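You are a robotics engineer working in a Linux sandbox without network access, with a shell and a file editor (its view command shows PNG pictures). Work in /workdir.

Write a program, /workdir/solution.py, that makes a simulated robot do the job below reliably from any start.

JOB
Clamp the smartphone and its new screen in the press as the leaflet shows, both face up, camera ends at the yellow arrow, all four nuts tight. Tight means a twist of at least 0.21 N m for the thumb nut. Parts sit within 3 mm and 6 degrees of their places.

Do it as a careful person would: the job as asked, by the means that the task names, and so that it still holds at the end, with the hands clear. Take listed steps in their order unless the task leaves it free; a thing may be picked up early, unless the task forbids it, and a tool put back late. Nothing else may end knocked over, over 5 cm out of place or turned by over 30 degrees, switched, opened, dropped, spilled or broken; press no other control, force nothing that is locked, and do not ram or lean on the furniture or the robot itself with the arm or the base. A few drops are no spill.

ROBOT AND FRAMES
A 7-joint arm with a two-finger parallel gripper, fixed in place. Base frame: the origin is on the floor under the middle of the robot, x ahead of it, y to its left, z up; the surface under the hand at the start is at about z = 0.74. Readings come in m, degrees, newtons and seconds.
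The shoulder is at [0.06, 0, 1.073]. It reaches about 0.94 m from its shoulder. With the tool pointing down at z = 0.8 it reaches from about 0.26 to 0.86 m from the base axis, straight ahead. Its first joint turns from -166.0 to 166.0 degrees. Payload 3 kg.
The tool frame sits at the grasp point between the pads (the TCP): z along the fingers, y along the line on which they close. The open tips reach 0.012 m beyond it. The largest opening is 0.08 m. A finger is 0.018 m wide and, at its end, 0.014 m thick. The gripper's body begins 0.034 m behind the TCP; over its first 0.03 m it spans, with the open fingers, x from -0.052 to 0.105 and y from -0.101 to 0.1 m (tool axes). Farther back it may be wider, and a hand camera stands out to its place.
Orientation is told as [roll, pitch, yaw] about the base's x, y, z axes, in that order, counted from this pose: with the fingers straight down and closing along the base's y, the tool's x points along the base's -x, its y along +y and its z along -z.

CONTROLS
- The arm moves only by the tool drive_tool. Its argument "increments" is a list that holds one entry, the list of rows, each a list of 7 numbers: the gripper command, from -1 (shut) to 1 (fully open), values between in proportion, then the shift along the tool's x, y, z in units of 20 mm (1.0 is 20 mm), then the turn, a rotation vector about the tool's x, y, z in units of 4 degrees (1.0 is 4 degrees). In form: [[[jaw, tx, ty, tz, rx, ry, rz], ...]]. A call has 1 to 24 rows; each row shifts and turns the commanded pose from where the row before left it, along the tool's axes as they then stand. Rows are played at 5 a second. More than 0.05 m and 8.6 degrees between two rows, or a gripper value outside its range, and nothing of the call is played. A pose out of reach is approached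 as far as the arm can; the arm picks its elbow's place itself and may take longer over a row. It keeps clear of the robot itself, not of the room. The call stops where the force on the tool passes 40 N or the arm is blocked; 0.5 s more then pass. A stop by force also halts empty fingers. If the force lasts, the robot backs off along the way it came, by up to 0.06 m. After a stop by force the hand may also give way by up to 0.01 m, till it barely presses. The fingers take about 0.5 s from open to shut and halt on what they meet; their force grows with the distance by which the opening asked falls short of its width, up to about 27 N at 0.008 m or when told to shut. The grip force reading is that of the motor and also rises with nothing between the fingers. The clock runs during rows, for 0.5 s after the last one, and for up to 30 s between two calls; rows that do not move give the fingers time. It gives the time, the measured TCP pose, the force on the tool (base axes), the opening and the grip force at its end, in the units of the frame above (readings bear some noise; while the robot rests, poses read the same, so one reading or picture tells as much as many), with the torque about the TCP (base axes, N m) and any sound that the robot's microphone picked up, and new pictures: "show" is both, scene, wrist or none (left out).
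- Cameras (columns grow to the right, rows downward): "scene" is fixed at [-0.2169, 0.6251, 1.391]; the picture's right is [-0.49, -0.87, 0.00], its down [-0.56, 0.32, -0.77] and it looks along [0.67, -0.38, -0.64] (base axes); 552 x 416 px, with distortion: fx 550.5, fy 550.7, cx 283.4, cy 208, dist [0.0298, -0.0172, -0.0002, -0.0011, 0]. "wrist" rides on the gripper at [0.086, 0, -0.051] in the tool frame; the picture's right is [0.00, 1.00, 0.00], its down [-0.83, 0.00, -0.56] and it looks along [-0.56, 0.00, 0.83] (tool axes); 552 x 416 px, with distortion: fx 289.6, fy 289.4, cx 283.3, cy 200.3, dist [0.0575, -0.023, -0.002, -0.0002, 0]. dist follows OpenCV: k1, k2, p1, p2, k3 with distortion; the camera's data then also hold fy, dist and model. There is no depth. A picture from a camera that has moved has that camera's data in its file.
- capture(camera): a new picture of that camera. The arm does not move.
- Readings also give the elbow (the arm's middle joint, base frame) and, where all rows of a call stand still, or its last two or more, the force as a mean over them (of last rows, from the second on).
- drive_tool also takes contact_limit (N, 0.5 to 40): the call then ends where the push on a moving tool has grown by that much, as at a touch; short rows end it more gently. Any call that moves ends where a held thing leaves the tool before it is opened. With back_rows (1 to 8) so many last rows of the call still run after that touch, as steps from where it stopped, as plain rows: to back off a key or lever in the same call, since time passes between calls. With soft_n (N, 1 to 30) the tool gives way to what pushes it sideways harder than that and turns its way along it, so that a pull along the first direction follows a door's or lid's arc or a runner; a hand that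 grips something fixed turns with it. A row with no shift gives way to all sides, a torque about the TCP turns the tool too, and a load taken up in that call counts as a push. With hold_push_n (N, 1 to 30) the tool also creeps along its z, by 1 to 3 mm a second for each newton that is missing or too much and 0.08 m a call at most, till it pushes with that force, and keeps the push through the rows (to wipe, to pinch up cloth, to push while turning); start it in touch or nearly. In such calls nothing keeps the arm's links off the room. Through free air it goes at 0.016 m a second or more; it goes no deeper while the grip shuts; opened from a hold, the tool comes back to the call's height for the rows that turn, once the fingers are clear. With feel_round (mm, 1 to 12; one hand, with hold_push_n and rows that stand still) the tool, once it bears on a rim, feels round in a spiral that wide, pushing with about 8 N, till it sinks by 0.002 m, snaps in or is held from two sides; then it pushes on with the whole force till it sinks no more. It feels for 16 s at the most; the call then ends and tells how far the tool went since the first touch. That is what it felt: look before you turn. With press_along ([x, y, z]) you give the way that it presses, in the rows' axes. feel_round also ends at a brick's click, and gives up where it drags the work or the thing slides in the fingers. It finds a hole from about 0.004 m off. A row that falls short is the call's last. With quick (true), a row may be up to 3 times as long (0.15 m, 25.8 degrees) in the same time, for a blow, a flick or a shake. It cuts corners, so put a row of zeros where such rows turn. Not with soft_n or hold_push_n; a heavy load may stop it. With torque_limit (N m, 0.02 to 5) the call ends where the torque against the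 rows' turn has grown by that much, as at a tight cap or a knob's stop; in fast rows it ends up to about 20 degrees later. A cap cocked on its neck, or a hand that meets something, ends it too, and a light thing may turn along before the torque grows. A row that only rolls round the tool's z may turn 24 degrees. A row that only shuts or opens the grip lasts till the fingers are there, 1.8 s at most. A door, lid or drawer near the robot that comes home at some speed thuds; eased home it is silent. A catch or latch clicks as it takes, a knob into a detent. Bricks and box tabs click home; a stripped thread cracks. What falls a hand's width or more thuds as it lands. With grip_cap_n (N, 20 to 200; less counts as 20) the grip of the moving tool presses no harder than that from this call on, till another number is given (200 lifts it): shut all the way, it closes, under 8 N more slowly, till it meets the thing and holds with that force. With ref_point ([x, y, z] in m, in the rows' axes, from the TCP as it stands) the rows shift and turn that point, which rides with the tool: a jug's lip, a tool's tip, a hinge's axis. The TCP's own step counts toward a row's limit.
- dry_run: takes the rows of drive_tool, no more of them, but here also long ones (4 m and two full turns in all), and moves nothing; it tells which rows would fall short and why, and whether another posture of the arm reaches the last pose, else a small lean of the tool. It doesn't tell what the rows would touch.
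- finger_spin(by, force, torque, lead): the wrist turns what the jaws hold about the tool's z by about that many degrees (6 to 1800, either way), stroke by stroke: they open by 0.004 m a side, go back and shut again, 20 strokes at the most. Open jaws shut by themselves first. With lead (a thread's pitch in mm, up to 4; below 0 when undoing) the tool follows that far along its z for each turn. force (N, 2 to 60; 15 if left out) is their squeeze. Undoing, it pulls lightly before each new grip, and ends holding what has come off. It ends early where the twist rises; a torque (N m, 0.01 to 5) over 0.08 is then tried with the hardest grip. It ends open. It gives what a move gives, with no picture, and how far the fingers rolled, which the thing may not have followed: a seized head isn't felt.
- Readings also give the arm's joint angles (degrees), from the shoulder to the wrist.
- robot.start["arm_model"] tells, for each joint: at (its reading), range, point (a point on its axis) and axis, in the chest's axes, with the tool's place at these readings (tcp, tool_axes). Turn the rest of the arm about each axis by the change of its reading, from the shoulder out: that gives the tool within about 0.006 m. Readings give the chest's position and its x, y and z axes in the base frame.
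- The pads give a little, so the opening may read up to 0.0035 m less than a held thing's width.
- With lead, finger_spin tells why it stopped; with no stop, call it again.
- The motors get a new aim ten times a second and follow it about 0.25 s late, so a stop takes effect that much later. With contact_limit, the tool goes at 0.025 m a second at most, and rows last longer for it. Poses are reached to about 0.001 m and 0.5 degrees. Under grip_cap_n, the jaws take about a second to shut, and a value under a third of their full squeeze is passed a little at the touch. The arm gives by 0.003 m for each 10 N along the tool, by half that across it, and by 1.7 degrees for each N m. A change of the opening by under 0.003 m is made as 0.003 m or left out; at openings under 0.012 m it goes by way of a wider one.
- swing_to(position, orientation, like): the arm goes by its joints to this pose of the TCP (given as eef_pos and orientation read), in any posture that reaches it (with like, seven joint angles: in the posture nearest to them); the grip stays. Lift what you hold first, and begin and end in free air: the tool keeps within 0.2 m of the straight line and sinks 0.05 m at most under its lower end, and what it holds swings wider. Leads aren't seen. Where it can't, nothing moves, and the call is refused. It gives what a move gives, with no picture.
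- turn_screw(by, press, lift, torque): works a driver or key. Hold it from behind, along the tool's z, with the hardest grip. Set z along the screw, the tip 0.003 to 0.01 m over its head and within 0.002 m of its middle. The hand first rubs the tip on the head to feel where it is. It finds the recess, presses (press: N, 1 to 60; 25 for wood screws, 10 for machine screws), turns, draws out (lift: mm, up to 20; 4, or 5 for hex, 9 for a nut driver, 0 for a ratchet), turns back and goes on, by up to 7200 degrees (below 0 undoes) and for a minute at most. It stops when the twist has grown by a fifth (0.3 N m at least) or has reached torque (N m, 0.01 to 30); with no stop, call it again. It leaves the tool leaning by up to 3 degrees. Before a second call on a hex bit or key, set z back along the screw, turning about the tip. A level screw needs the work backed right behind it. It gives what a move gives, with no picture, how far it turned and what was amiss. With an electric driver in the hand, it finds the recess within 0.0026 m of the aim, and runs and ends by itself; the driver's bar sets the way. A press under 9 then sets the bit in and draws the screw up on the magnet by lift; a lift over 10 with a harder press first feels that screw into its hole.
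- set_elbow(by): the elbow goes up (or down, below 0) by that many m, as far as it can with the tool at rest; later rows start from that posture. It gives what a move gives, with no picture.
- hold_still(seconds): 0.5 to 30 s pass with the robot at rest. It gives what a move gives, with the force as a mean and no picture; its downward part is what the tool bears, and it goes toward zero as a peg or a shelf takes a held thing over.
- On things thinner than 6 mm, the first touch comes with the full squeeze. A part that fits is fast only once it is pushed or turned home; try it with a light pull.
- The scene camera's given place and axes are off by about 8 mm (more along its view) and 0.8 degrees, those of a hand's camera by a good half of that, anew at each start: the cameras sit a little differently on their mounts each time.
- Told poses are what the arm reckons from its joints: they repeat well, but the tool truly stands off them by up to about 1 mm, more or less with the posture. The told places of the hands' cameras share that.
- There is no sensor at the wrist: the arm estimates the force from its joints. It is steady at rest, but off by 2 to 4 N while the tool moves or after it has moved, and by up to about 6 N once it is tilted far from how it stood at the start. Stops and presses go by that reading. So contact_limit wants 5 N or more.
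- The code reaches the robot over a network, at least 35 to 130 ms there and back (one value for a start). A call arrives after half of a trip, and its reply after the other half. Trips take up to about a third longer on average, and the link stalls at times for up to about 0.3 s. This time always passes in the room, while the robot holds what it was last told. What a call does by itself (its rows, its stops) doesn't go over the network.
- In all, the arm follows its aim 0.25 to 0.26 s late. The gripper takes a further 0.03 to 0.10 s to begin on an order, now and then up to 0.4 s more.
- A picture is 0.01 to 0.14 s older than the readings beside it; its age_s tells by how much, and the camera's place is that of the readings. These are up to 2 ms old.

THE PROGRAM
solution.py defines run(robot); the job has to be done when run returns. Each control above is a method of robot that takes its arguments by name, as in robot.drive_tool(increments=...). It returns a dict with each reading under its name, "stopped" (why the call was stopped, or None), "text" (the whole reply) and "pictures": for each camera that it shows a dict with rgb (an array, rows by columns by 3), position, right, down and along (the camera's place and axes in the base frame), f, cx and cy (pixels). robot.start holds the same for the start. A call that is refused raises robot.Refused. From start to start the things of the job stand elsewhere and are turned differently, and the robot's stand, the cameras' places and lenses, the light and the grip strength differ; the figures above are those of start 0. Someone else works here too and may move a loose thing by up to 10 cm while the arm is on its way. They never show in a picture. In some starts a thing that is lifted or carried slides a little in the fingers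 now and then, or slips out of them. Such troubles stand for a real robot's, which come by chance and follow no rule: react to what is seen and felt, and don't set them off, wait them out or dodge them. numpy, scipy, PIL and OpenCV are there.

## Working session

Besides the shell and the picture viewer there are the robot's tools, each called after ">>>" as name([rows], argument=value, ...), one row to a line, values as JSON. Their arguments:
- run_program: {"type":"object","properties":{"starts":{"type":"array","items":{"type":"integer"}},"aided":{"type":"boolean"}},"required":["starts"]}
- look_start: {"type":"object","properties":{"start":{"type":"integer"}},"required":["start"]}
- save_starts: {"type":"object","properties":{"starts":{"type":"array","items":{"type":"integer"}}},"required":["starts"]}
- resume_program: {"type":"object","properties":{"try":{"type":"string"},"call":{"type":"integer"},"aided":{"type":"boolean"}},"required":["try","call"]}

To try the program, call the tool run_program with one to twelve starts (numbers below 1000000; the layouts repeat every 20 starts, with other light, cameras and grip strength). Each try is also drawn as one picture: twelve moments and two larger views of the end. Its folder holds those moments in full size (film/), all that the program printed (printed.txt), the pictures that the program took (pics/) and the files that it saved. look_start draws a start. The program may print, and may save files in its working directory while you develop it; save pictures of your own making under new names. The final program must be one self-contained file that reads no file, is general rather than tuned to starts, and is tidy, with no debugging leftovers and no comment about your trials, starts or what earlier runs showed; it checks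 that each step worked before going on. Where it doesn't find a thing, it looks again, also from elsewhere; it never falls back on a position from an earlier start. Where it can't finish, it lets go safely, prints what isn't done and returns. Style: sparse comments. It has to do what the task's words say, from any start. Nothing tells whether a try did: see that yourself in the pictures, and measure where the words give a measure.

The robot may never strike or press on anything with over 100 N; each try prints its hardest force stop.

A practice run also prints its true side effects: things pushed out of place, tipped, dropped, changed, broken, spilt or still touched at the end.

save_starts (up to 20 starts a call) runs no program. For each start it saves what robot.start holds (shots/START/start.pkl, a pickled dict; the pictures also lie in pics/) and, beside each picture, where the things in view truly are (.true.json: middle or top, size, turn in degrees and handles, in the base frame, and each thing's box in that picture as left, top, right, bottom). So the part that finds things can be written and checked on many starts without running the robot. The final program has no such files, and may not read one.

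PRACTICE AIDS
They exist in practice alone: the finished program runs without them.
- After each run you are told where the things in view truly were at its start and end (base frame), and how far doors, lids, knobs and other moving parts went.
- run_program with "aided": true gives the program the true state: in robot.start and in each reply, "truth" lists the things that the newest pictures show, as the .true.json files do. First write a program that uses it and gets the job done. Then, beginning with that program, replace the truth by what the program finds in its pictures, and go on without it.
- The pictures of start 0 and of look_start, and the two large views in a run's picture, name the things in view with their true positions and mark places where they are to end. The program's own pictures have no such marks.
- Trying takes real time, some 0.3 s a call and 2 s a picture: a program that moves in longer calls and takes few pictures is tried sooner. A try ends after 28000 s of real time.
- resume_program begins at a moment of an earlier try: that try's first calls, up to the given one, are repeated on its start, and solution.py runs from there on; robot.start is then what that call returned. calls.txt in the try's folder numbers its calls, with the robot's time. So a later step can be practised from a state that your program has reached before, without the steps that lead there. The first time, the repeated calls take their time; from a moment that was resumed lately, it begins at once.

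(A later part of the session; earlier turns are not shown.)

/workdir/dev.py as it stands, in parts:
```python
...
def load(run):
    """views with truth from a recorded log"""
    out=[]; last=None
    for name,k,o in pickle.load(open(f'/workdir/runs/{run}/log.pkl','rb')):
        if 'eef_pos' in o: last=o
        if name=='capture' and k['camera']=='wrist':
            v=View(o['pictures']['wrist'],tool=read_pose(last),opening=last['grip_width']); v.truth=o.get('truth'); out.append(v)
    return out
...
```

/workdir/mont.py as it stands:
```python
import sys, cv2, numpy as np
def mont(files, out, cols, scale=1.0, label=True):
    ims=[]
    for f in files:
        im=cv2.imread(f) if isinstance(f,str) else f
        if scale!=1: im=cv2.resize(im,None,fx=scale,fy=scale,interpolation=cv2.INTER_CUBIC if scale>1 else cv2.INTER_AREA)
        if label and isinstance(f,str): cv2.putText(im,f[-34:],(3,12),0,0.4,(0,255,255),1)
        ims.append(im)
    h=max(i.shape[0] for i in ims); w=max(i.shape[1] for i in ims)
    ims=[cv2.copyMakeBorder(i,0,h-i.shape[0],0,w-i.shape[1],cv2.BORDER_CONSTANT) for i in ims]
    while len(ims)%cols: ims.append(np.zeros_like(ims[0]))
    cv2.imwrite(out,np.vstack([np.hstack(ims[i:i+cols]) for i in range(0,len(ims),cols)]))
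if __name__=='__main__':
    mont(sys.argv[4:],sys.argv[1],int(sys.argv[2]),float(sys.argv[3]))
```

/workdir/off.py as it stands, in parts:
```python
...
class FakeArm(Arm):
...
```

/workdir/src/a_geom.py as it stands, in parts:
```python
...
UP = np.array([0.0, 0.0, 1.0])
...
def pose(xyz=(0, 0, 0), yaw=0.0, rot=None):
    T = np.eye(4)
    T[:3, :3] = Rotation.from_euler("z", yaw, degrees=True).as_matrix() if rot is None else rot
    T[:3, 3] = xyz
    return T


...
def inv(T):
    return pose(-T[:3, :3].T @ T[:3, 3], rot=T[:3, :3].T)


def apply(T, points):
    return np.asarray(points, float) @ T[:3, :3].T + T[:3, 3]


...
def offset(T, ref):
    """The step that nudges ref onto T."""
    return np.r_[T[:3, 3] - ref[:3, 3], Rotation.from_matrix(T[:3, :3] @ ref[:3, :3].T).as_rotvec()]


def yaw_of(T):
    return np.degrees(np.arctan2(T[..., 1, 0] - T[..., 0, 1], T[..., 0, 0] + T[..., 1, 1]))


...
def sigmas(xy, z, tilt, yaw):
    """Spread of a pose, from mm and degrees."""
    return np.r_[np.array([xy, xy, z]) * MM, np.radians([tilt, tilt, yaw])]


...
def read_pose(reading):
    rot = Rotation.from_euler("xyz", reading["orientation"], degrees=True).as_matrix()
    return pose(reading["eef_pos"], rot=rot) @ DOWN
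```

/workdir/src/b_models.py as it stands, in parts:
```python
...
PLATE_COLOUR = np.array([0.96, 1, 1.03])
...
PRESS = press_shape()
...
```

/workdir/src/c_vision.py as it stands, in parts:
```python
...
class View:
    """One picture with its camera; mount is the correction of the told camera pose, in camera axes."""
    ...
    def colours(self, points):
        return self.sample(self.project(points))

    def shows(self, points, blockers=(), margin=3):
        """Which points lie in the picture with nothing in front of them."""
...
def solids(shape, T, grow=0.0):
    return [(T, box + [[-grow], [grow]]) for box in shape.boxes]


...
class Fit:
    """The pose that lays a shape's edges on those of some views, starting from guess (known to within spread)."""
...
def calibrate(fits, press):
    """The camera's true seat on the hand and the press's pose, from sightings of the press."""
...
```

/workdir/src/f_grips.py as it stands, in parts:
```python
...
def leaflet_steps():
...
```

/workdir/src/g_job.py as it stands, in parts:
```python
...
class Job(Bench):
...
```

View /workdir/v/a.png

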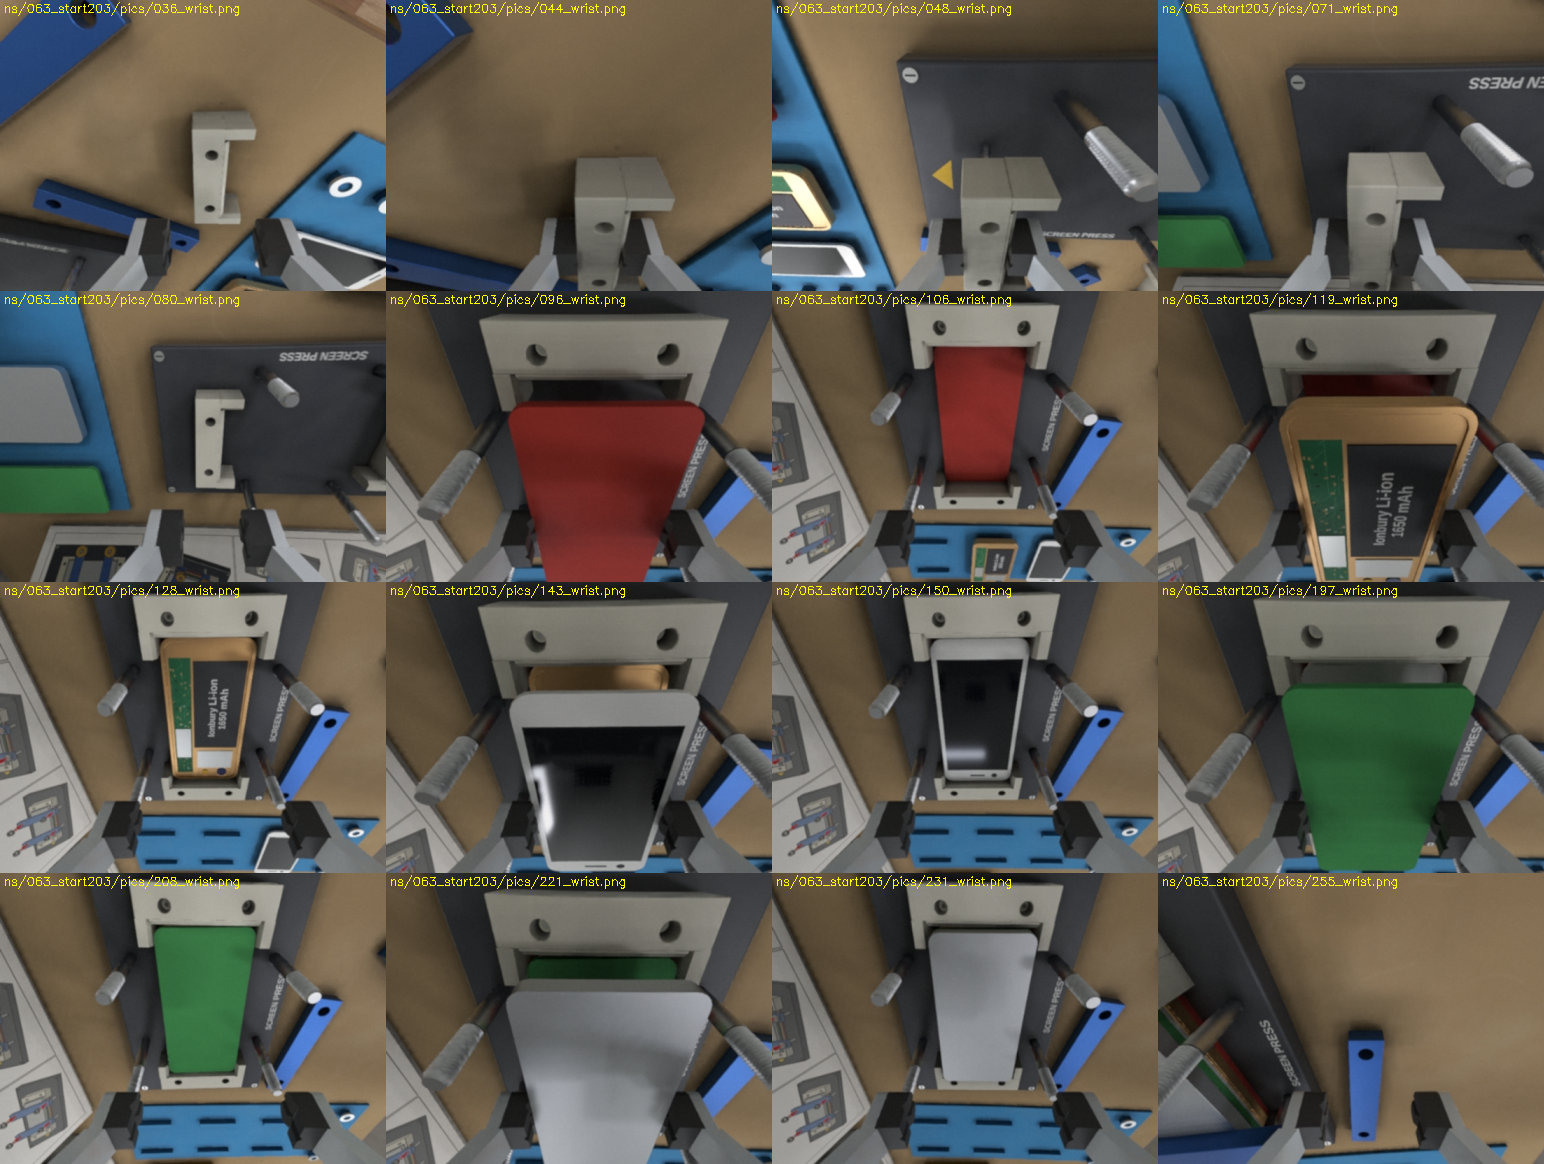

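```bash
cd /workdir && cat off.py dev.py; cat > offp.py <<'E'
from off import *
import json,glob
L,F=pickle.load(open('runs/053_start166/log.pkl','rb'))
s=L[0][2]; told_mount=inv(read_pose(s))@View(dict(s['pictures']['wrist'],rgb=np.zeros((4,4,3)))).told
del L,F
class Run:
    def __init__(s,name,P):
        s.R=f'runs/{name}/pics/'; s.ids=sorted(int(f.split('/')[-1].split('_')[0]) for f in glob.glob(s.R+'*_wrist.png'))
        s.mount=np.eye(4); s.tint=1.
        fits=[Fit(PRESS,P,[s.view(i)],sigmas(6,6,1,1),reach=12) for i in s.ids[3:9]]
        fits=[f for f in fits if f.good]
        s.mount,s.P=calibrate(fits,P); print(len(fits),offset(s.mount,np.eye(4))*1e3,s.P[:3,3],yaw_of(s.P))
        g=np.median(np.vstack([f.views[0].colours(apply(f.pose,PRESS.patches['grey'])) for f in fits]),0); s.tint=g/g[1]/PLATE_COLOUR
    def pic(s,i):
        p=json.load(open(s.R+f'{i:03d}_wrist.json')); p['rgb']=cv2.imread(s.R+f'{i:03d}_wrist.png')[...,::-1]; return p
    def view(s,i,op=.08):
        p=s.pic(i); t=View(p).told; v=View(p,s.mount,t@inv(told_mount),op,s.tint); v.call=i; return v
    def bench(s,done=2):
        J=Job.__new__(Job); J.arm=FakeArm(); J.seats=leaflet_steps(); J.press=s.P; J.planner=None; J.loose=[];J.bumps=[];J.ghosts=[];J.released=np.eye(4); J.rests=[]; J.views=[]
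        for x in J.seats[:done]: x.done=True
        return J
E
cat > t71.py <<'E'
from offp import *
r=Run('063_start203',pose([.376,.4265,.756],-45))
S=leaflet_steps()
for i in r.ids[14:]:
    v=r.view(i,.04); out=[]
    for s in S[:2]:
        T=r.P@s.pose
        if v.shows(apply(T,s.shape.rim+UP*.02),[]).mean()>.5:
            f=Fit(s.shape,T,[v],sigmas(2,2,2,2),solids(PRESS,r.P)); out.append(f"{f.support:.2f} {f.shown:.2f} {(offset(inv(r.P)@f.pose,s.pose)*1e3).round(1)}")
        else: out.append('-')
    if out!=['-','-']: print(i,(apply(inv(r.P),v.tool[:3,3])*1e3).round(),*out)
E
python3 t71.py
```

```text
# offline bench from a run's own pictures
from dev import *
import dev, time
dev.log=lambda *a:None
class FakeArm(Arm):
    def open_to(s,w): pass
    def __init__(s): s.shoulder=np.array([.06,0,1.073]); s.aim=tool_pose([.5,.3,1],45); s.opening=.08; s.jaw=-1; s.reply={'joint angles':[0]*7}
class Run:
    def __init__(s,run):
        s.run=run; s.tint=1.0; s.L,s.F=pickle.load(open(f'/workdir/runs/{run}/log.pkl','rb'))
        s.caps=[i for i,(n,k,o) in enumerate(s.L) if n=='capture' and k['camera']=='wrist']
        s.files=sorted(glob.glob(f'/workdir/runs/{run}/pics/*_wrist.png'),key=lambda f:int(os.path.basename(f).split('_')[0]))[1:]
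        f=next(f for f in s.F if f[1]=='found'); s.mount=np.eye(4); s.mount=inv(s.view(f[4][0][0]).told)@f[4][0][1]
        cal=[f for f in s.F if f[1]=='cal']; s.first=cal[-1][0]
        fits=[]
        for f in cal:
            v=s.view(f[4][0][0]); fits.append(Fit(PRESS,cal[-1][3],[v],sigmas(4,5,.6,1),reach=9))
        _,s.press=calibrate([f for f in fits if f.good],cal[-1][3])
        g=np.median(np.vstack([f.views[0].colours(apply(f.pose,PRESS.patches['grey'])) for f in fits]),0); s.tint=g/g[1]/PLATE_COLOUR
    def view(s,i):
        p=dict(s.L[i][2]['pictures']['wrist']); p['rgb']=cv2.imread(s.files[s.caps.index(i)])[...,::-1]
        last=[o for n,k,o in s.L[:i] if 'eef_pos' in o][-1]
        v=View(p,s.mount,read_pose(last),last['grip_width'],s.tint); v.truth=s.L[i][2].get('truth'); v.call=i; return v
    def bench(s,after=None,done=0,effort=0):
        J=Job.__new__(Job); J.arm=FakeArm(); J.seats=leaflet_steps(); J.press=s.press; J.planner=True if after else None; J.loose=[];J.bumps=[];J.ghosts=[];J.released=np.eye(4)
        for x in J.seats[:done]: x.done=True
        c=[i for i in s.caps if i>(after or s.first)]; it=iter(c[:1]*(int(s.run[:3])<=20)+c); J.look_over=J.look_from=lambda *a,**k:s.view(next(it))
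        J.rests=[]; J.views=[]; J.survey(J.seats[done].kind if after else None,effort); return J
def terrain_picture(J,view=None):
    T=J.planner.terrain
    im=cv2.applyColorMap(np.clip(np.sqrt(T.heights/.25)*255,0,255).astype(np.uint8),cv2.COLORMAP_BONE)[::-1][130:720,100:1100]
    ims=[im]
    if view is not None: ims.append(plan_view(view,T.frame,T.HALF*MM,MM)[0][::-1,:,::-1][130:720,100:1100].astype(np.uint8))
    mont(ims,'/workdir/v/a.png',1,0.75)
def plan_all(J):
    for seat in J.seats:
        if seat.done: continue
        t=time.time()
        try: part,g=J.choose(seat)
        except Trouble as e: print('  ',e); seat.done=True; continue
        at=(apply(inv(J.press),part.pose[:3,3])*1e3).round()
        if not g:
            J.set_apart(part); P=J.planner.shove(part,seat); print('   ',seat.kind,'no grip',at,None if P is None else (apply(inv(J.press),P[-1,:3,3])*1e3).round(),round(time.time()-t,1))
        elif g.cost>2.5 or time.time()-t>2: print('   ',seat.kind,at,f'cost {g.cost:.1f} open {g.opening*1e3:.0f} bite {g.bite*1e3:.1f}',((g.pose@[0,0,TIPS,1])[:3]*1e3).round(),Rotation.from_matrix((g.pose@DOWN)[:3,:3]).as_euler('yxz',True).round(),(apply(inv(J.press),g.target[:3,3])*1e3).round(),round(time.time()-t,1))
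        if seat.kind in SHEETS: J.rests.append(part.pose)
        J.loose.remove(part); seat.done=True
if __name__=='__main__':
    for run in sys.argv[1:]:
        R=Run(run); J=R.bench(); print(run,len(J.loose)); terrain_picture(J,R.view([i for i in R.caps if i>R.first][0])); plan_all(J)
import sys,os,glob,pickle,json
_src=''.join(open(f).read() for f in sorted(glob.glob('/workdir/src/[a-y]_*.py')))
exec(compile(_src,'SRC','exec'))
from mont import mont
np.set_printoptions(precision=3,suppress=True,linewidth=170)
def load(run):
    """views with truth from a recorded log"""
    out=[]; last=None
    for name,k,o in pickle.load(open(f'/workdir/runs/{run}/log.pkl','rb')):
        if 'eef_pos' in o: last=o
        if name=='capture' and k['camera']=='wrist':
            v=View(o['pictures']['wrist'],tool=read_pose(last),opening=last['grip_width']); v.truth=o.get('truth'); out.append(v)
    return out
def bgr(v,s=1):
    im=np.clip(v.rgb[...,::-1],0,255).astype(np.uint8)
    return cv2.resize(im,None,fx=s,fy=s,interpolation=cv2.INTER_CUBIC) if s!=1 else im.copy()
6 [-7.21  -3.649  3.059 -3.919  1.015 -0.125] [0.376 0.426 0.756] -44.82850249126255
48 [-73.  -1.  44.] 0.19 1.00 [ -2.3  -0.9  -0.5   3.    1.1 -15.5] -
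55 [-71.   0.  89.] 0.88 1.00 [0.1 1.4 1.2 5.9 8.8 1.9] -
60 [ 118. -157.  101.] 0.92 0.31 [-0.1 -0.2  1.2  4.1 11.8  1.1] 0.15 0.91 [ -4.3  -1.8  -1.6 -10.1 -30.8   3.3]
71 [72.  1. 43.] - 0.15 1.00 [  2.1  -1.4  -0.6  15.3  -4.9 -10.8]
80 [73.  1. 88.] - 0.84 1.00 [ 0.1 -0.4  1.5 -3.2 16.5 -6.8]
96 [ 1.  1. 45.] - 0.62 1.00 [ -0.3   0.4   0.1 -14.5  25.4  -5.8]
106 [-0.  0. 93.] 0.83 0.90 [ 0.3  0.3  0.9 -2.6  9.4 -0.3] 0.91 1.00 [-0.   0.6  0.5 11.9 17.  -7.8]
119 [ 0. -0. 47.] - 0.67 1.00 [ -0.1   0.5   0.1 -10.8  21.4  -5. ]
128 [-1. -0. 93.] 0.81 0.90 [ 0.  -0.   0.9 -2.8  8.6 -1.5] 0.92 1.00 [-0.4  0.   0.5  6.9 20.8  0.4]
143 [-0. -0. 46.] - 0.63 1.00 [-0.4 -0.4  0.2 -6.7 26.7  2.8]
150 [-0.  0. 92.] 0.84 0.91 [ 0.2 -0.1  1.2 -0.1  7.7 -0.5] 0.92 1.00 [-0.4 -0.1  0.6  4.3 20.9  1.8]
173 [-49.  44. 393.] 0.79 1.00 [-1.2  0.3  2.3  0.  -6.2 -1. ] 0.82 1.00 [ 0.1  0.2  2.5  2.3 -8.5 -0.6]
175 [-160.   39.  393.] 0.49 1.00 [ -2.5   0.9   0.9  -0.5 -92.9  -0.8] 0.84 1.00 [  0.3   0.9   2.5  -1.  -26.7  -2.2]
178 [-299.   -7.  254.] 0.75 1.00 [ -2.4   1.2   2.8  34.7 -15.1  15.9] -
180 [-58. -76. 253.] 0.75 1.00 [-1.4  0.3  2.2 12.6 -3.4 -2.1] 0.50 0.87 [ 0.3 -0.1  0.2 -9.6  3.4 -9.3]
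183 [201.  -5. 253.] 0.70 0.66 [  1.1  -0.4   1.8  26.6  -8.7 -16.7] 0.72 1.00 [  1.1  -0.8   3.4  38.1  18.5 -15.3]
185 [  0.  14. 158.] 0.76 1.00 [ 0.5 -0.4  2.9 23.4  6.8 -8.5] 0.83 1.00 [-0.1 -0.7  3.3 14.6 -7.2  5.4]
197 [-1.  1. 46.] - 0.61 1.00 [ -0.3  -0.1   0.1 -12.4  25.    2.5]
208 [-1.  0. 95.] 0.84 0.90 [ 0.4 -0.3  1.  -3.2  4.1 12.4] 0.91 1.00 [  0.1   0.7   0.7   9.9  18.  -12. ]
210 [235. -24. 111.] - 0.89 0.56 [ -0.4  -0.7   0.4   1.9  26.8 -23.5]
221 [ 0.  1. 48.] - 0.61 1.00 [ -0.1   0.4   0.3 -14.8  23.3  -9.2]
231 [-0.  0. 93.] 0.82 0.92 [1.4 0.1 1.2 1.3 1.7 7.3] 0.92 1.00 [  0.4   0.7   0.4   3.8  14.1 -10. ]
233 [  12. -183.   97.] 0.79 0.45 [ -0.5  -0.4   1.3  16.7 -21.2   6.9] -
244 [-38.   1.  84.] 0.76 1.00 [-0.4 -0.2  0.6  1.7 21.6  8.9] 0.87 0.89 [ -0.6  -0.1   1.4  -8.2   8.1 -21.4]
251 [-37.   2. 129.] 0.85 1.00 [  0.2  -0.7   1.9 -10.6  -8.2  12.6] 0.91 0.95 [ -0.3   0.3   1.5  -7.2   3.6 -18.9]
253 [ -10. -106.   97.] 0.68 0.67 [-0.4 -0.2  0.5  6.6 -0.1 -2.7] -
263 [ 38. -55.  83.] 0.74 0.75 [-0.5 -0.7  0.6 -1.1 10.7  9.9] 0.80 0.65 [  0.1  -0.9   1.2  -7.8   2.7 -17.7]
273 [ 38. -54. 129.] 0.75 0.89 [-0.3 -0.8  0.6  1.5  0.8  9.5] 0.85 1.00 [  0.2  -0.4   0.9  -4.8   9.2 -14.5]
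285 [-39. -50.  79.] 0.53 0.99 [ -0.   -0.6   1.1   3.  -18.6  12.2] 0.83 0.93 [ -0.3   0.1   0.8  -2.9  -0.6 -15. ]
295 [-37. -50. 129.] 0.74 0.98 [ -0.1  -0.3   0.8   5.1 -20.4   7.9] 0.83 0.93 [ -0.1  -0.1   1.2  -2.3  -2.8 -14.8]
311 [38. 50. 78.] - 0.85 0.86 [  0.5   0.4   0.6  -1.7  10.2 -11.5]
320 [ 38.  49. 130.] 0.67 0.67 [ 0.2 -0.5  0.7 -3.1 -4.6 12.3] 0.90 0.85 [  0.8   0.3   1.1  -2.   -0.3 -13.7]
334 [-38.  51.  79.] 0.81 1.00 [ 0.3 -0.3  0.7 -1.5  3.5 10.3] -
341 [-37.  50. 130.] 0.80 1.00 [ 0.5 -0.   1.3 -7.3 -6.7 14.7] -
353 [ 39. -49.  80.] 0.28 0.49 [-0.2 -0.3  0.7  1.4 38.7  8. ] 0.88 1.00 [  0.4   0.4   0.6  -0.8  -4.9 -12.4]
359 [ 39. -50. 130.] 0.66 0.82 [-0.5 -0.4  0.9  8.5 -5.9 -1.5] 0.91 1.00 [  0.4  -0.1   1.4  -0.5  -2.5 -12.9]
361 [225. -91. 101.] - 0.87 0.59 [  0.1  -0.7   0.9   2.7   8.  -19.1]
374 [-38. -49.  85.] 0.48 0.54 [-1.   0.3 -0.3 -3.3 -5.7  3.8] 0.79 0.55 [ -0.1   0.5   0.7  -2.    6.6 -11.8]
384 [-37. -50. 138.] 0.62 0.88 [ -0.   -0.1   1.1   3.6 -10.4  10.2] 0.92 1.00 [ -0.2   0.3   1.2  -2.5  16.1 -12.1]
405 [38. 50. 85.] - 0.84 1.00 [  0.2   0.1   0.8  -6.7  -9.  -17.7]
413 [ 39.  49. 137.] - 0.86 1.00 [  0.2   0.1   1.7 -13.8  -8.  -20.1]
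436 [-38.  49.  84.] 0.89 0.85 [  0.2  -0.2   1.1  -6.8 -10.   10.8] 0.69 0.52 [  0.    0.4   1.2   0.3 -20.  -12. ]
446 [-38.  50. 136.] 0.90 0.84 [ 0.2 -0.1  1.  -7.8 -0.4 12.9] 0.81 1.00 [  0.2   0.5   1.4  -8.8 -19.3 -21.6]
468 [ 35. -53.  85.] - 0.76 0.68 [-0.1 -0.   0.5  0.4 -2.5 -9.4]
481 [ 35. -53. 139.] 0.65 0.33 [ -0.2  -0.1  -0.2  -0.2 -13.1  14.1] 0.50 0.90 [ 0.5  0.1  0.1  4.5 -4.9 -6.7]
```

```bash
cd /workdir && ls runs/063_start203/film; python3 - <<'E'
import cv2,glob,numpy as np
from mont import mont
fs=sorted(glob.glob('runs/063_start203/film/*.png'))
print([cv2.imread(f).shape for f in fs])
E
grep -n -v "drive_tool" runs/063_start203/calls.txt | tail -50 | cut -d: -f2 | tr '\n' '|'; tail -1 runs/063_start203/calls.txt
```

```text
00_0s.png
01_34s.png
02_121s.png
03_174s.png
04_248s.png
05_390s.png
06_567s.png
07_986s.png
08_1151s.png
09_1349s.png
10_1662s.png
11_1857s.png
[(400, 640, 3), (400, 640, 3), (400, 640, 3), (400, 640, 3), (400, 640, 3), (400, 640, 3), (400, 640, 3), (400, 640, 3), (400, 640, 3), (400, 640, 3), (400, 640, 3), (400, 640, 3)]
315 463.9 s capture|317 469.7 s capture|323 475.8 s capture|325 479.5 s capture|327 482.1 s capture|335 489.3 s capture|337 494.7 s capture|347 504.6 s capture|353 566.7 s finger_spin|354 617.0 s finger_spin|356 621.0 s capture|358 623.7 s capture|362 627.8 s capture|365 634.4 s capture|373 643.1 s capture|379 707.1 s finger_spin|380 747.3 s finger_spin|382 751.3 s capture|384 754.0 s capture|390 759.6 s capture|393 766.8 s capture|403 776.9 s capture|410 840.0 s finger_spin|411 889.1 s finger_spin|413 894.3 s capture|415 896.8 s capture|420 901.5 s capture|422 906.9 s capture|435 922.2 s capture|440 986.0 s finger_spin|441 1026.0 s finger_spin|447 1048.3 s finger_spin|452 1070.3 s finger_spin|457 1092.7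 s finger_spin|462 1114.2 s finger_spin|467 1136.1 s finger_spin|475 1160.6 s finger_spin|480 1183.2 s finger_spin|485 1205.2 s finger_spin|493 1244.4 s finger_spin|498 1271.0 s finger_spin|503 1299.4 s finger_spin|510 1320.3 s finger_spin|621 1475.1 s finger_spin|726 1616.5 s finger_spin|752 1644.8 s set_elbow|777 1674.2 s set_elbow|802 1704.0 s set_elbow|876 1791.7 s set_elbow|903 1823.2 s set_elbow|932 1856.9 s drive_tool
```

```bash
cd /workdir && python3 - <<'E'
import cv2,glob,numpy as np
from mont import mont
fs=sorted(glob.glob('runs/063_start203/film/*.png'))[6:]
mont([cv2.imread(f)[120:230,240:380] for f in fs],'v/a.png',3,3.5)
E
cat > solution.py <<'E'
def run(robot):
    print(robot.start["text"][:600])
    for t in robot.start.get("truth", []) + robot.capture(camera="scene").get("truth", []) + robot.capture(camera="wrist").get("truth", []):
        if any(k in t["name"] for k in ("fence",)): print(t["name"], t["centre"], t.get("size"), t.get("yaw"))
E
```

```text
(no output)
```

View /workdir/v/a.png

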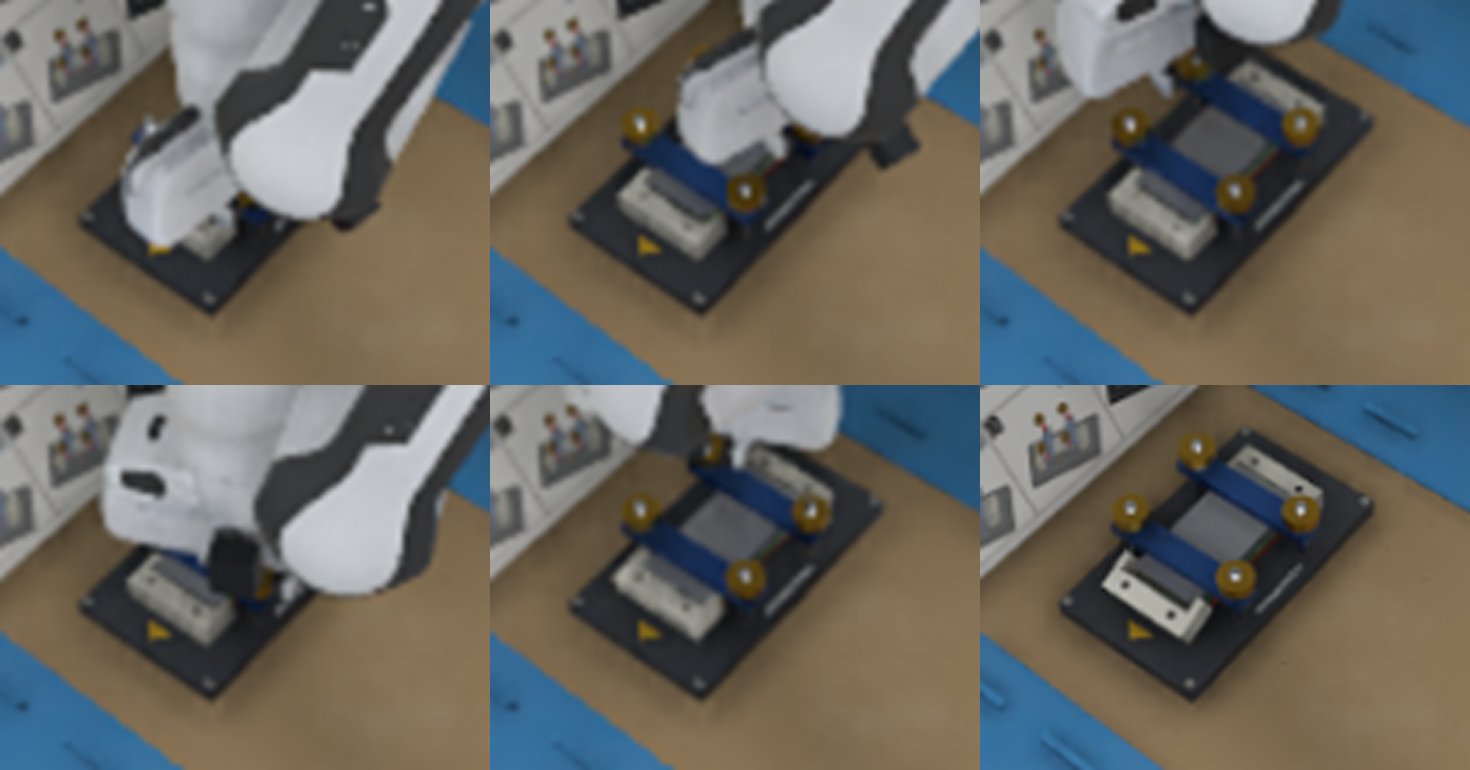

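```bash
cd /workdir && cat > solution.py <<'E'
def run(robot):
    s = robot.start
    print({k: s[k] for k in ("time", "eef_pos", "orientation", "grip_width", "wrist_force", "stopped")})
    for _ in range(3):
        ts = {(t["name"], tuple(t["centre"]), t.get("yaw"), tuple(t["size"])) for t in robot.capture(camera="scene").get("truth", []) + robot.capture(camera="wrist").get("truth", [])}
        print([t for t in sorted(ts) if any(k in t[0] for k in ("fence", "block", "pad", "phone", "screen"))])
        robot.hold_still(seconds=10)
E
```

```text
(no output)
```

>>> resume_program(try="063_start203", call=850, aided=true)

```text
start 203: the program ran to its end; ended at 1794 s after 9 calls; force stops 0; side effects: none; picture: runs/064_start203/film.png
truly, at the start (base frame, m): end fence middle [0.176, 0.376, 0.75], turned -22.0 degrees; end fence middle [0.339, 0.227, 0.75], turned -38.0 degrees; red silicone pad middle [0.251, 0.641, 0.753], turned -46.0 degrees; open smartphone middle [0.187, 0.579, 0.754], turned -46.0 degrees; new screen middle [0.122, 0.518, 0.752], turned -46.0 degrees; green foam pad middle [0.589, 0.306, 0.753], turned -45.0 degrees; pressure block middle [0.526, 0.243, 0.755], turned -45.0 degrees; clamp bar middle [0.262, 0.4, 0.745], turned -144.0 degrees; clamp bar middle [0.246, 0.285, 0.745], turned 99.0 degrees; washer middle [0.019, 0.507, 0.752], turned -46.0 degrees; washer middle [0.048, 0.477, 0.752], turned -46.0 degrees; washer middle [0.077, 0.446, 0.752], turned -46.0 degrees; washer middle [0.106, 0.416, 0.752], turned -46.0 degrees; thumb nut middle [0.469, 0.202, 0.751], turned 82.0 degrees; thumb nut middle [0.531, 0.148, 0.751], turned -148.0 degrees; thumb nut middle [0.407, 0.188, 0.751],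 turned 70.0 degrees
truly, at the end (base frame, m): end fence middle [0.327, 0.475, 0.774], turned 135.0 degrees; end fence middle [0.423, 0.379, 0.766], turned -46.0 degrees; red silicone pad middle [0.376, 0.427, 0.757], turned -45.0 degrees; open smartphone middle [0.375, 0.428, 0.762], turned -45.0 degrees; green foam pad middle [0.376, 0.426, 0.769], turned 136.0 degrees; pressure block middle [0.376, 0.427, 0.775], turned -45.0 degrees; clamp bar middle [0.403, 0.4, 0.784], turned 135.0 degrees; clamp bar middle [0.35, 0.453, 0.784], turned 136.0 degrees; washer middle [0.314, 0.417, 0.79], turned -79.0 degrees; washer middle [0.385, 0.489, 0.79], turned -81.0 degrees; thumb nut middle [0.314, 0.417, 0.798], turned 26.0 degrees; thumb nut middle [0.384, 0.488, 0.798], turned -117.0 degrees; thumb nut middle [0.368, 0.364, 0.798], turned 145.0 degrees; parts mat middle [0.16, 0.554, 0.745], turned -47.0 degrees; leaflet middle [0.568, 0.557, 0.873], turned -46.0 degrees; parts mat middle [0.5, 0.217, 0.745], turned -45.0 degrees
{'time': 1761.4, 'eef_pos': [0.3136, 0.4166, 0.8362], 'orientation': [0.0, -0.1, 123.5], 'grip_width': 0.04, 'wrist_force': [1.6, -0.9, -0.1], 'stopped': None}
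[('end fence', (0.327, 0.475, 0.774), 135.0, (0.031, 0.076, 0.02)), ('end fence', (0.423, 0.379, 0.766), -46.0, (0.031, 0.076, 0.02)), ('green foam pad', (0.376, 0.426, 0.769), 136.0, (0.124, 0.059, 0.004)), ('open smartphone', (0.375, 0.428, 0.762), -45.0, (0.124, 0.059, 0.007)), ('pressure block', (0.376, 0.427, 0.775), -45.0, (0.124, 0.059, 0.008)), ('red silicone pad', (0.376, 0.427, 0.757), -45.0, (0.124, 0.059, 0.004))]
[('end fence', (0.327, 0.475, 0.774), 135.0, (0.031, 0.076, 0.02)), ('end fence', (0.423, 0.379, 0.766), -46.0, (0.031, 0.076, 0.02)), ('green foam pad', (0.376, 0.426, 0.769), 136.0, (0.124, 0.059, 0.004)), ('open smartphone', (0.375, 0.428, 0.762), -45.0, (0.124, 0.059, 0.007)), ('pressure block', (0.376, 0.427, 0.775), -45.0, (0.124, 0.059, 0.008)), ('red silicone pad', (0.376, 0.427, 0.757), -45.0, (0.124, 0.059, 0.004))]
[('end fence', (0.327, 0.475, 0.774), 135.0, (0.031, 0.076, 0.02)), ('end fence', (0.423, 0.379, 0.766), -46.0, (0.031, 0.076, 0.02)), ('green foam pad', (0.376, 0.426, 0.769), 136.0, (0.124, 0.059, 0.004)), ('open smartphone', (0.375, 0.428, 0.762), -45.0, (0.124, 0.059, 0.007)), ('pressure block', (0.376, 0.427, 0.775), -45.0, (0.124, 0.059, 0.008)), ('red silicone pad', (0.376, 0.427, 0.757), -45.0, (0.124, 0.059, 0.004))]
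```

```bash
cd /workdir && cat > solution.py <<'E'
def run(robot):
    s = robot.start
    print({k: s[k] for k in ("time", "eef_pos", "orientation", "grip_width", "wrist_force", "stopped")})
    ts = {(t["name"], tuple(t["centre"]), t.get("yaw")) for t in robot.capture(camera="scene").get("truth", []) + robot.capture(camera="wrist").get("truth", [])}
    print([t for t in sorted(ts) if any(k in t[0] for k in ("fence",))])
E
sed -n 750,852p runs/063_start203/calls.txt | awk '{printf "%s:%.1f%s ", $1, $2-p, ($4=="drive_tool"?"":$4); p=$2}'
```

```text
750:1643.2 751:0.8 752:0.8set_elbow 753:4.2 754:1.9 755:0.9 756:1.0 757:1.0 758:0.9 759:1.0 760:1.6 761:0.9 762:1.0 763:1.0 764:0.9 765:1.0 766:0.9 767:1.0 768:1.0 769:0.9 770:1.0 771:1.0 772:0.9 773:1.0 774:1.0 775:1.5 776:0.8 777:1.1set_elbow 778:4.6 779:1.8 780:1.0 781:1.0 782:0.9 783:1.0 784:1.0 785:1.5 786:1.0 787:1.0 788:0.9 789:1.0 790:0.9 791:1.0 792:1.0 793:1.0 794:0.9 795:1.0 796:1.0 797:0.9 798:1.0 799:1.0 800:1.6 801:0.8 802:1.0set_elbow 803:4.2 804:1.9 805:0.9 806:1.0 807:1.0 808:1.0 809:1.0 810:1.5 811:1.0 812:1.0 813:0.9 814:1.0 815:1.0 816:0.9 817:1.0 818:1.0 819:0.9 820:1.0 821:1.0 822:0.9 823:1.0 824:1.0 825:1.5 826:0.8 827:4.8 828:1.8 829:1.0 830:1.0 831:1.0 832:0.9 833:1.0 834:1.6 835:0.9 836:1.0 837:1.0 838:0.9 839:1.0 840:0.9 841:1.0 842:1.0 843:1.0 844:0.9 845:1.0 846:0.9 847:1.1 848:1.0 849:1.6 850:0.7 851:4.2 852:1.9 
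```

>>> resume_program(try="063_start203", call=802, aided=true)

```text
start 203: the program ran to its end; ended at 1704 s after 2 calls; force stops 0; side effects: none; picture: runs/065_start203/film.png
truly, at the start (base frame, m): end fence middle [0.176, 0.376, 0.75], turned -22.0 degrees; end fence middle [0.339, 0.227, 0.75], turned -38.0 degrees; red silicone pad middle [0.251, 0.641, 0.753], turned -46.0 degrees; open smartphone middle [0.187, 0.579, 0.754], turned -46.0 degrees; new screen middle [0.122, 0.518, 0.752], turned -46.0 degrees; green foam pad middle [0.589, 0.306, 0.753], turned -45.0 degrees; pressure block middle [0.526, 0.243, 0.755], turned -45.0 degrees; clamp bar middle [0.262, 0.4, 0.745], turned -144.0 degrees; clamp bar middle [0.246, 0.285, 0.745], turned 99.0 degrees; washer middle [0.019, 0.507, 0.752], turned -46.0 degrees; washer middle [0.048, 0.477, 0.752], turned -46.0 degrees; washer middle [0.077, 0.446, 0.752], turned -46.0 degrees; washer middle [0.106, 0.416, 0.752], turned -46.0 degrees; thumb nut middle [0.469, 0.202, 0.751], turned 82.0 degrees; thumb nut middle [0.531, 0.148, 0.751], turned -148.0 degrees; thumb nut middle [0.407, 0.188, 0.751], turned 70.0 degrees
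truly, at the end (base frame, m): end fence middle [0.327, 0.474, 0.775], turned 135.0 degrees; end fence middle [0.423, 0.379, 0.766], turned -46.0 degrees; red silicone pad middle [0.376, 0.427, 0.757], turned -45.0 degrees; new screen middle [0.376, 0.427, 0.766], turned -45.0 degrees; pressure block middle [0.376, 0.427, 0.775], turned -45.0 degrees; clamp bar middle [0.403, 0.4, 0.784], turned 135.0 degrees; clamp bar middle [0.35, 0.453, 0.784], turned 136.0 degrees; washer middle [0.314, 0.417, 0.79], turned -79.0 degrees; washer middle [0.385, 0.489, 0.79], turned -81.0 degrees; thumb nut middle [0.314, 0.417, 0.798], turned 26.0 degrees; thumb nut middle [0.384, 0.488, 0.798], turned -117.0 degrees; thumb nut middle [0.438, 0.434, 0.798], turned 32.0 degrees; thumb nut middle [0.368, 0.364, 0.798], turned 154.0 degrees; leaflet middle [0.568, 0.557, 0.873], turned -46.0 degrees; parts mat middle [0.16, 0.554, 0.745], turned -47.0 degrees; parts mat middle [0.5, 0.217, 0.745], turned -45.0 degrees
{'time': 1704.0, 'eef_pos': [0.3852, 0.4884, 0.8375], 'orientation': [0.2, 0.0, 121.2], 'grip_width': 0.0403, 'wrist_force': [1.9, -1.1, 0.5], 'stopped': None}
[('end fence', (0.327, 0.474, 0.775), 135.0), ('end fence', (0.423, 0.379, 0.766), -46.0)]
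```

```bash
cd /workdir; cat runs/063_start196/printed.txt; grep -v "drive_tool" runs/063_start196/calls.txt | tail -60 | tr '\n' '|'; tail -1 runs/063_start196/calls.txt; ls runs/063_start196/pics | grep png | tail -70 | cut -c1-3 | tr '\n' ' '
```

```text
Setback with the block: the arm stopped on its way (stopped in row 10: the held thing left the tool; the commanded pose is now the measured one).
Setback with the washer: the arm stopped on its way (stopped in row 12: the held thing left the tool; the commanded pose is now the measured one).
Not done: tightening the nuts. Reason: a nut isn't on its stud.
279 415.0 s capture|281 420.4 s capture|290 429.4 s capture|292 433.7 s capture|294 435.8 s capture|302 443.4 s capture|307 453.1 s capture|309 455.6 s capture|312 459.9 s capture|314 462.9 s capture|316 466.2 s capture|318 470.4 s capture|320 484.5 s capture|322 486.8 s capture|329 502.9 s capture|331 506.5 s capture|340 515.8 s capture|342 519.8 s capture|344 522.4 s capture|350 528.0 s capture|352 533.6 s capture|362 543.3 s capture|367 605.3 s finger_spin|368 665.3 s finger_spin|369 714.7 s finger_spin|371 718.3 s capture|373 721.1 s capture|377 725.3 s capture|379 730.2 s capture|389 740.3 s capture|394 801.7 s finger_spin|395 841.7 s finger_spin|397 845.8 s capture|399 848.5 s capture|406 854.8 s capture|409 862.1 s capture|420 873.5 s capture|422 876.2 s capture|424 880.6 s capture|430 940.5 s finger_spin|431 1000.6 s finger_spin|432 1028.2 s finger_spin|434 1032.6 s capture|436 1035.3 s capture|441 1040.1 s capture|443 1045.4 s capture|453 1055.7 s capture|457 1115.3 s finger_spin|458 1153.4 s finger_spin|464 1194.0 s finger_spin|466 1196.6 s set_elbow|471 1212.1 s finger_spin|476 1250.4 s finger_spin|478 1252.6 s set_elbow|481 1266.1 s finger_spin|489 1290.1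 s finger_spin|495 1312.7 s finger_spin|504 1344.0 s finger_spin|509 1363.7 s finger_spin|536 1399.1 s set_elbow|570 1444.2 s drive_tool
186 188 191 193 196 199 208 211 218 220 222 229 232 237 240 242 249 252 266 268 270 274 276 285 287 289 293 297 303 305 307 313 316 325 327 329 338 343 345 348 350 352 355 357 359 367 369 378 380 382 389 391 401 414 416 420 422 432 442 444 451 454 465 467 469 481 483 488 490 501 
```

View /workdir/runs/063_start196/film.png

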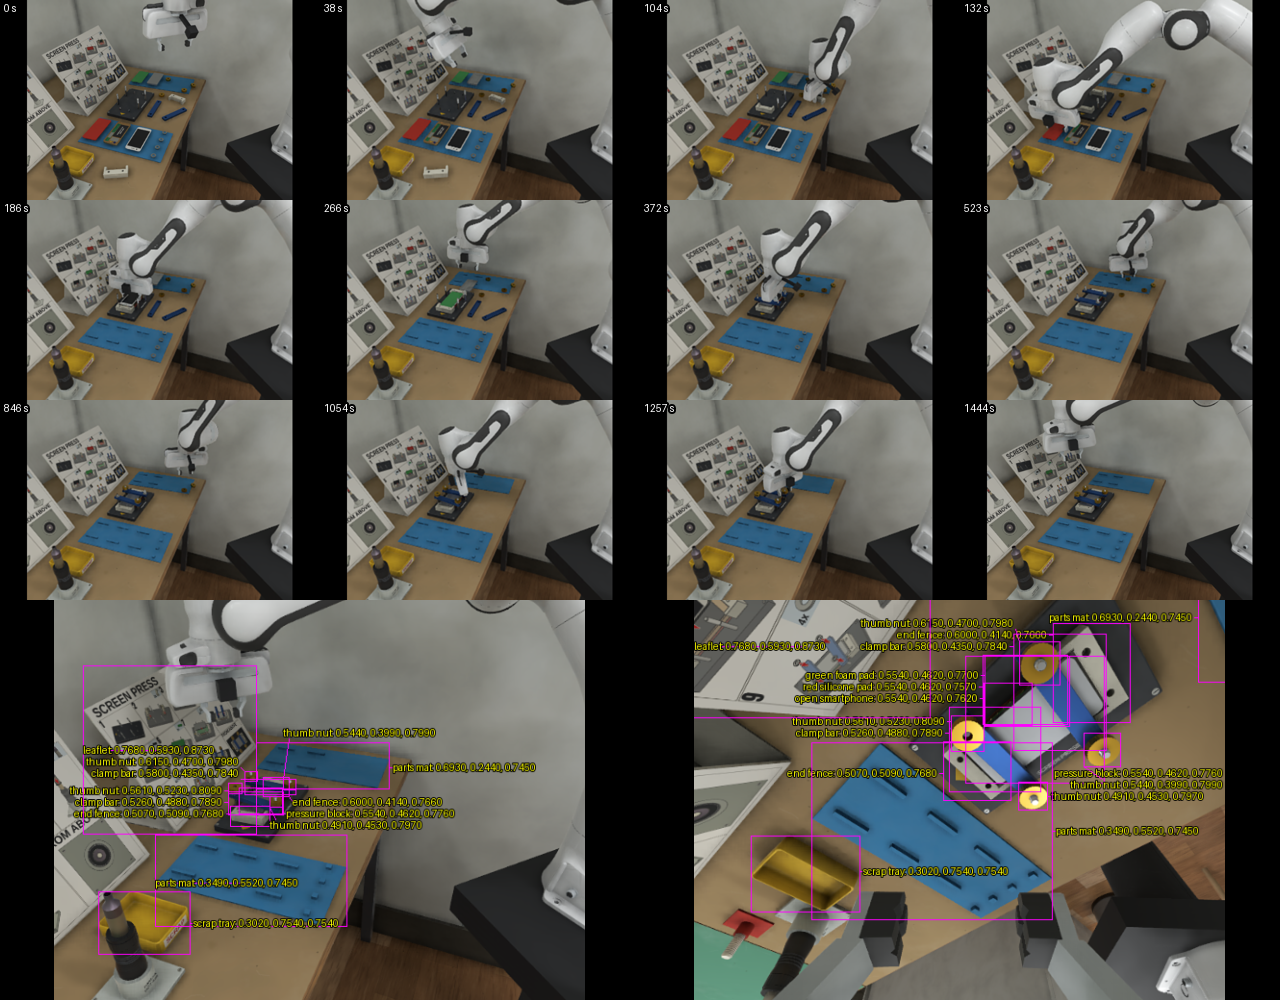

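```bash
cd /workdir && P=runs/063_start196/pics; python3 mont.py v/a.png 4 0.72 $(for i in 378 391 401 422 432 451 454 465 467 469 490 501; do echo $P/${i}_wrist.png; done)
cat > t72.py <<'E'
from offp import *
r=Run('063_start196',pose([.5535,.4615,.756],-45))
S=leaflet_steps()
for i in r.ids:
    if i<270: continue
    v=r.view(i,.04); out=[]
    for s in (S[0],S[7]):
        T=r.P@s.pose
        if v.shows(apply(T,s.shape.rim+UP*s.shape.face),[]).mean()>.5:
            f=Fit(s.shape,T,[v],sigmas(2,2,2,2),solids(PRESS,r.P)); out.append(f"{f.support:.2f} {f.shown:.2f} {(offset(inv(r.P)@f.pose,s.pose)*1e3).round(1)}")
        else: out.append('-')
    if out!=['-','-']: print(i,(apply(inv(r.P),v.tool[:3,3])*1e3).round(),*out)
E
python3 t72.py
```

```text
6 [ 0.165 -2.695 -0.41  -3.727  3.984 -9.727] [0.553 0.461 0.756] -44.85448025876519
276 [-38. -51.  79.] 0.85 0.63 [-0.3  0.3  0.6  4.2 -3.4 11.3] 0.71 0.84 [ 0.7  0.4 -0.4  2.5  3.6 -3.7]
285 [-38. -51. 130.] 0.90 1.00 [-0.1 -0.1  1.3 -3.8 -5.5  3.6] 0.76 0.85 [ 0.4  0.2 -0.2  0.3  4.6 -6.1]
287 [-227. -213.  104.] 0.84 0.97 [ -0.9   0.6   0.1   0.2 -10.    4.6] -
297 [38. 50. 80.] - 0.82 0.53 [  0.5  -0.2  -0.3   9.6 -10.5 -11.4]
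303 [ 38.  49. 130.] 0.82 0.53 [ 0.2  0.2  0.9  2.5 -5.6  4.9] 0.81 0.52 [  0.7  -0.1  -0.2   5.4 -22.   -5.9]
316 [-38.  50.  79.] 0.89 1.00 [  0.7   0.2   1.2  -3.3 -17.5   3.6] 0.82 0.62 [ 0.9  0.8 -0.2 -6.2  9.  -5.7]
325 [-37.  50. 128.] 0.95 0.88 [-0.1  0.6  0.8 -6.7 -1.2  5.6] 0.74 0.62 [ 0.7 -0.1 -0.3 15.   1.2 -2.5]
327 [-185. -211.  104.] 0.82 0.89 [ -1.1  -0.1   0.7  -0.2 -11.2  -0.3] 0.47 0.71 [  0.4  -0.1  -1.  -13.3   6.1 -19.8]
343 [-49. -99. 384.] 0.90 1.00 [ -1.1   0.3   1.7  14.1 -12.   -0.4] 0.54 0.88 [ 0.  -0.4 -0.2 23.7  1.9 -4.4]
345 [-179.  -99.  383.] 0.85 1.00 [-1.4  0.5  1.3  7.8 -1.3  6.4] 0.44 0.83 [ -0.4  -0.3   0.4  13.1 -61.8   7. ]
348 [-299.  -54.  256.] 0.89 1.00 [-1.5  0.6  1.  -9.2 -9.8 -2.9] 0.62 0.83 [ -0.2  -0.2  -0.6  23.4 -26.3  11.4]
350 [-59. -76. 253.] 0.87 1.00 [ -0.7   0.4   1.7  -3.5 -11.3   5. ] 0.63 0.84 [ 0.4  0.1  0.  12.2  6.7 -2.3]
352 [201. -54. 257.] 0.72 0.97 [-0.6  0.4  1.3  1.4 -5.   3.5] 0.64 0.81 [ -0.6   0.6  -0.2  11.7   9.1 -11.9]
355 [  1.  14. 158.] 0.90 1.00 [  0.5   0.1   1.6   2.8 -24.7   1.9] 0.71 0.82 [  0.5  -0.1  -0.4  16.1 -10.8 -10.1]
357 [ -42. -110.  100.] 0.87 0.79 [-0.3  0.4  0.6  0.5 -5.3  4.4] 0.74 0.68 [  0.4  -0.   -1.2 -18.5   2.1  -6.2]
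359 [ -42. -147.   90.] 0.88 0.98 [-0.5  0.   1.   0.2  0.2  3.2] 0.77 0.82 [ 0.2  2.4 -0.6  8.   2.9 -3.2]
369 [ 38. -50.  84.] - 0.62 0.74 [ 0.5 -0.2  0.3  5.4 -8.4 -3.4]
378 [ 37. -50. 127.] 0.93 1.00 [ 0.1 -0.1  1.2 -4.5 -8.   5.4] 0.70 0.83 [ 0.4  0.1 -0.2  1.3  0.7 -2.9]
391 [-38. -51.  85.] 0.93 0.86 [ -0.4  -0.7   1.5  -8.1 -10.    2. ] 0.58 0.45 [  0.3  -0.2   0.1  -3.6 -11.7  -4. ]
401 [-38. -50. 139.] 0.92 1.00 [ -0.3  -0.4   1.9  -6.5 -16.8   3.1] 0.57 0.79 [  0.1   0.4   0.8 -11.5 -13.7  -7.7]
414 [ 117. -102.   98.] 0.53 0.45 [-0.7 -0.2  1.1 -9.5 26.4 -0.3] 0.21 0.69 [ -1.3  -1.4  -0.4 -20.4  16.2  14. ]
422 [37. 51. 85.] - 0.58 0.54 [  0.7  -2.4   2.4 102.4  -6.3  10.2]
432 [ 39.  50. 136.] 0.82 1.00 [ 0.7  0.   1.  -5.6 -6.8 13.2] 0.58 0.60 [  0.9  -3.1   1.8  69.5 -12.   20.8]
454 [-38.  51.  85.] 0.78 0.89 [  0.2   0.2   1.1 -19.9 -24.4   7.8] 0.59 0.64 [  1.2  -1.5   2.4  94.4 -16.1 -14.3]
465 [-38.  49. 137.] 0.88 0.89 [  0.1   0.2   1.3 -19.3 -23.3  13.3] 0.39 0.68 [  1.    1.2   1.5  29.3  24.9 -35.6]
467 [-38.  55. 126.] 0.96 1.00 [ 0.3  0.3  1.1 -8.6 -5.  14.2] 0.36 0.72 [ 0.9  0.3  0.   8.9  3.5 -7.7]
469 [-60.  50. 124.] 0.80 1.00 [ 0.2  0.9  1.  -1.  -3.   7.1] 0.39 0.82 [ 0.3  0.8  1.  56.8 -5.8 11.7]
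501 [ 37. -48. 136.] - 0.49 0.61 [-0.9  0.9  1.2 29.3 -2.5 39.6]
```

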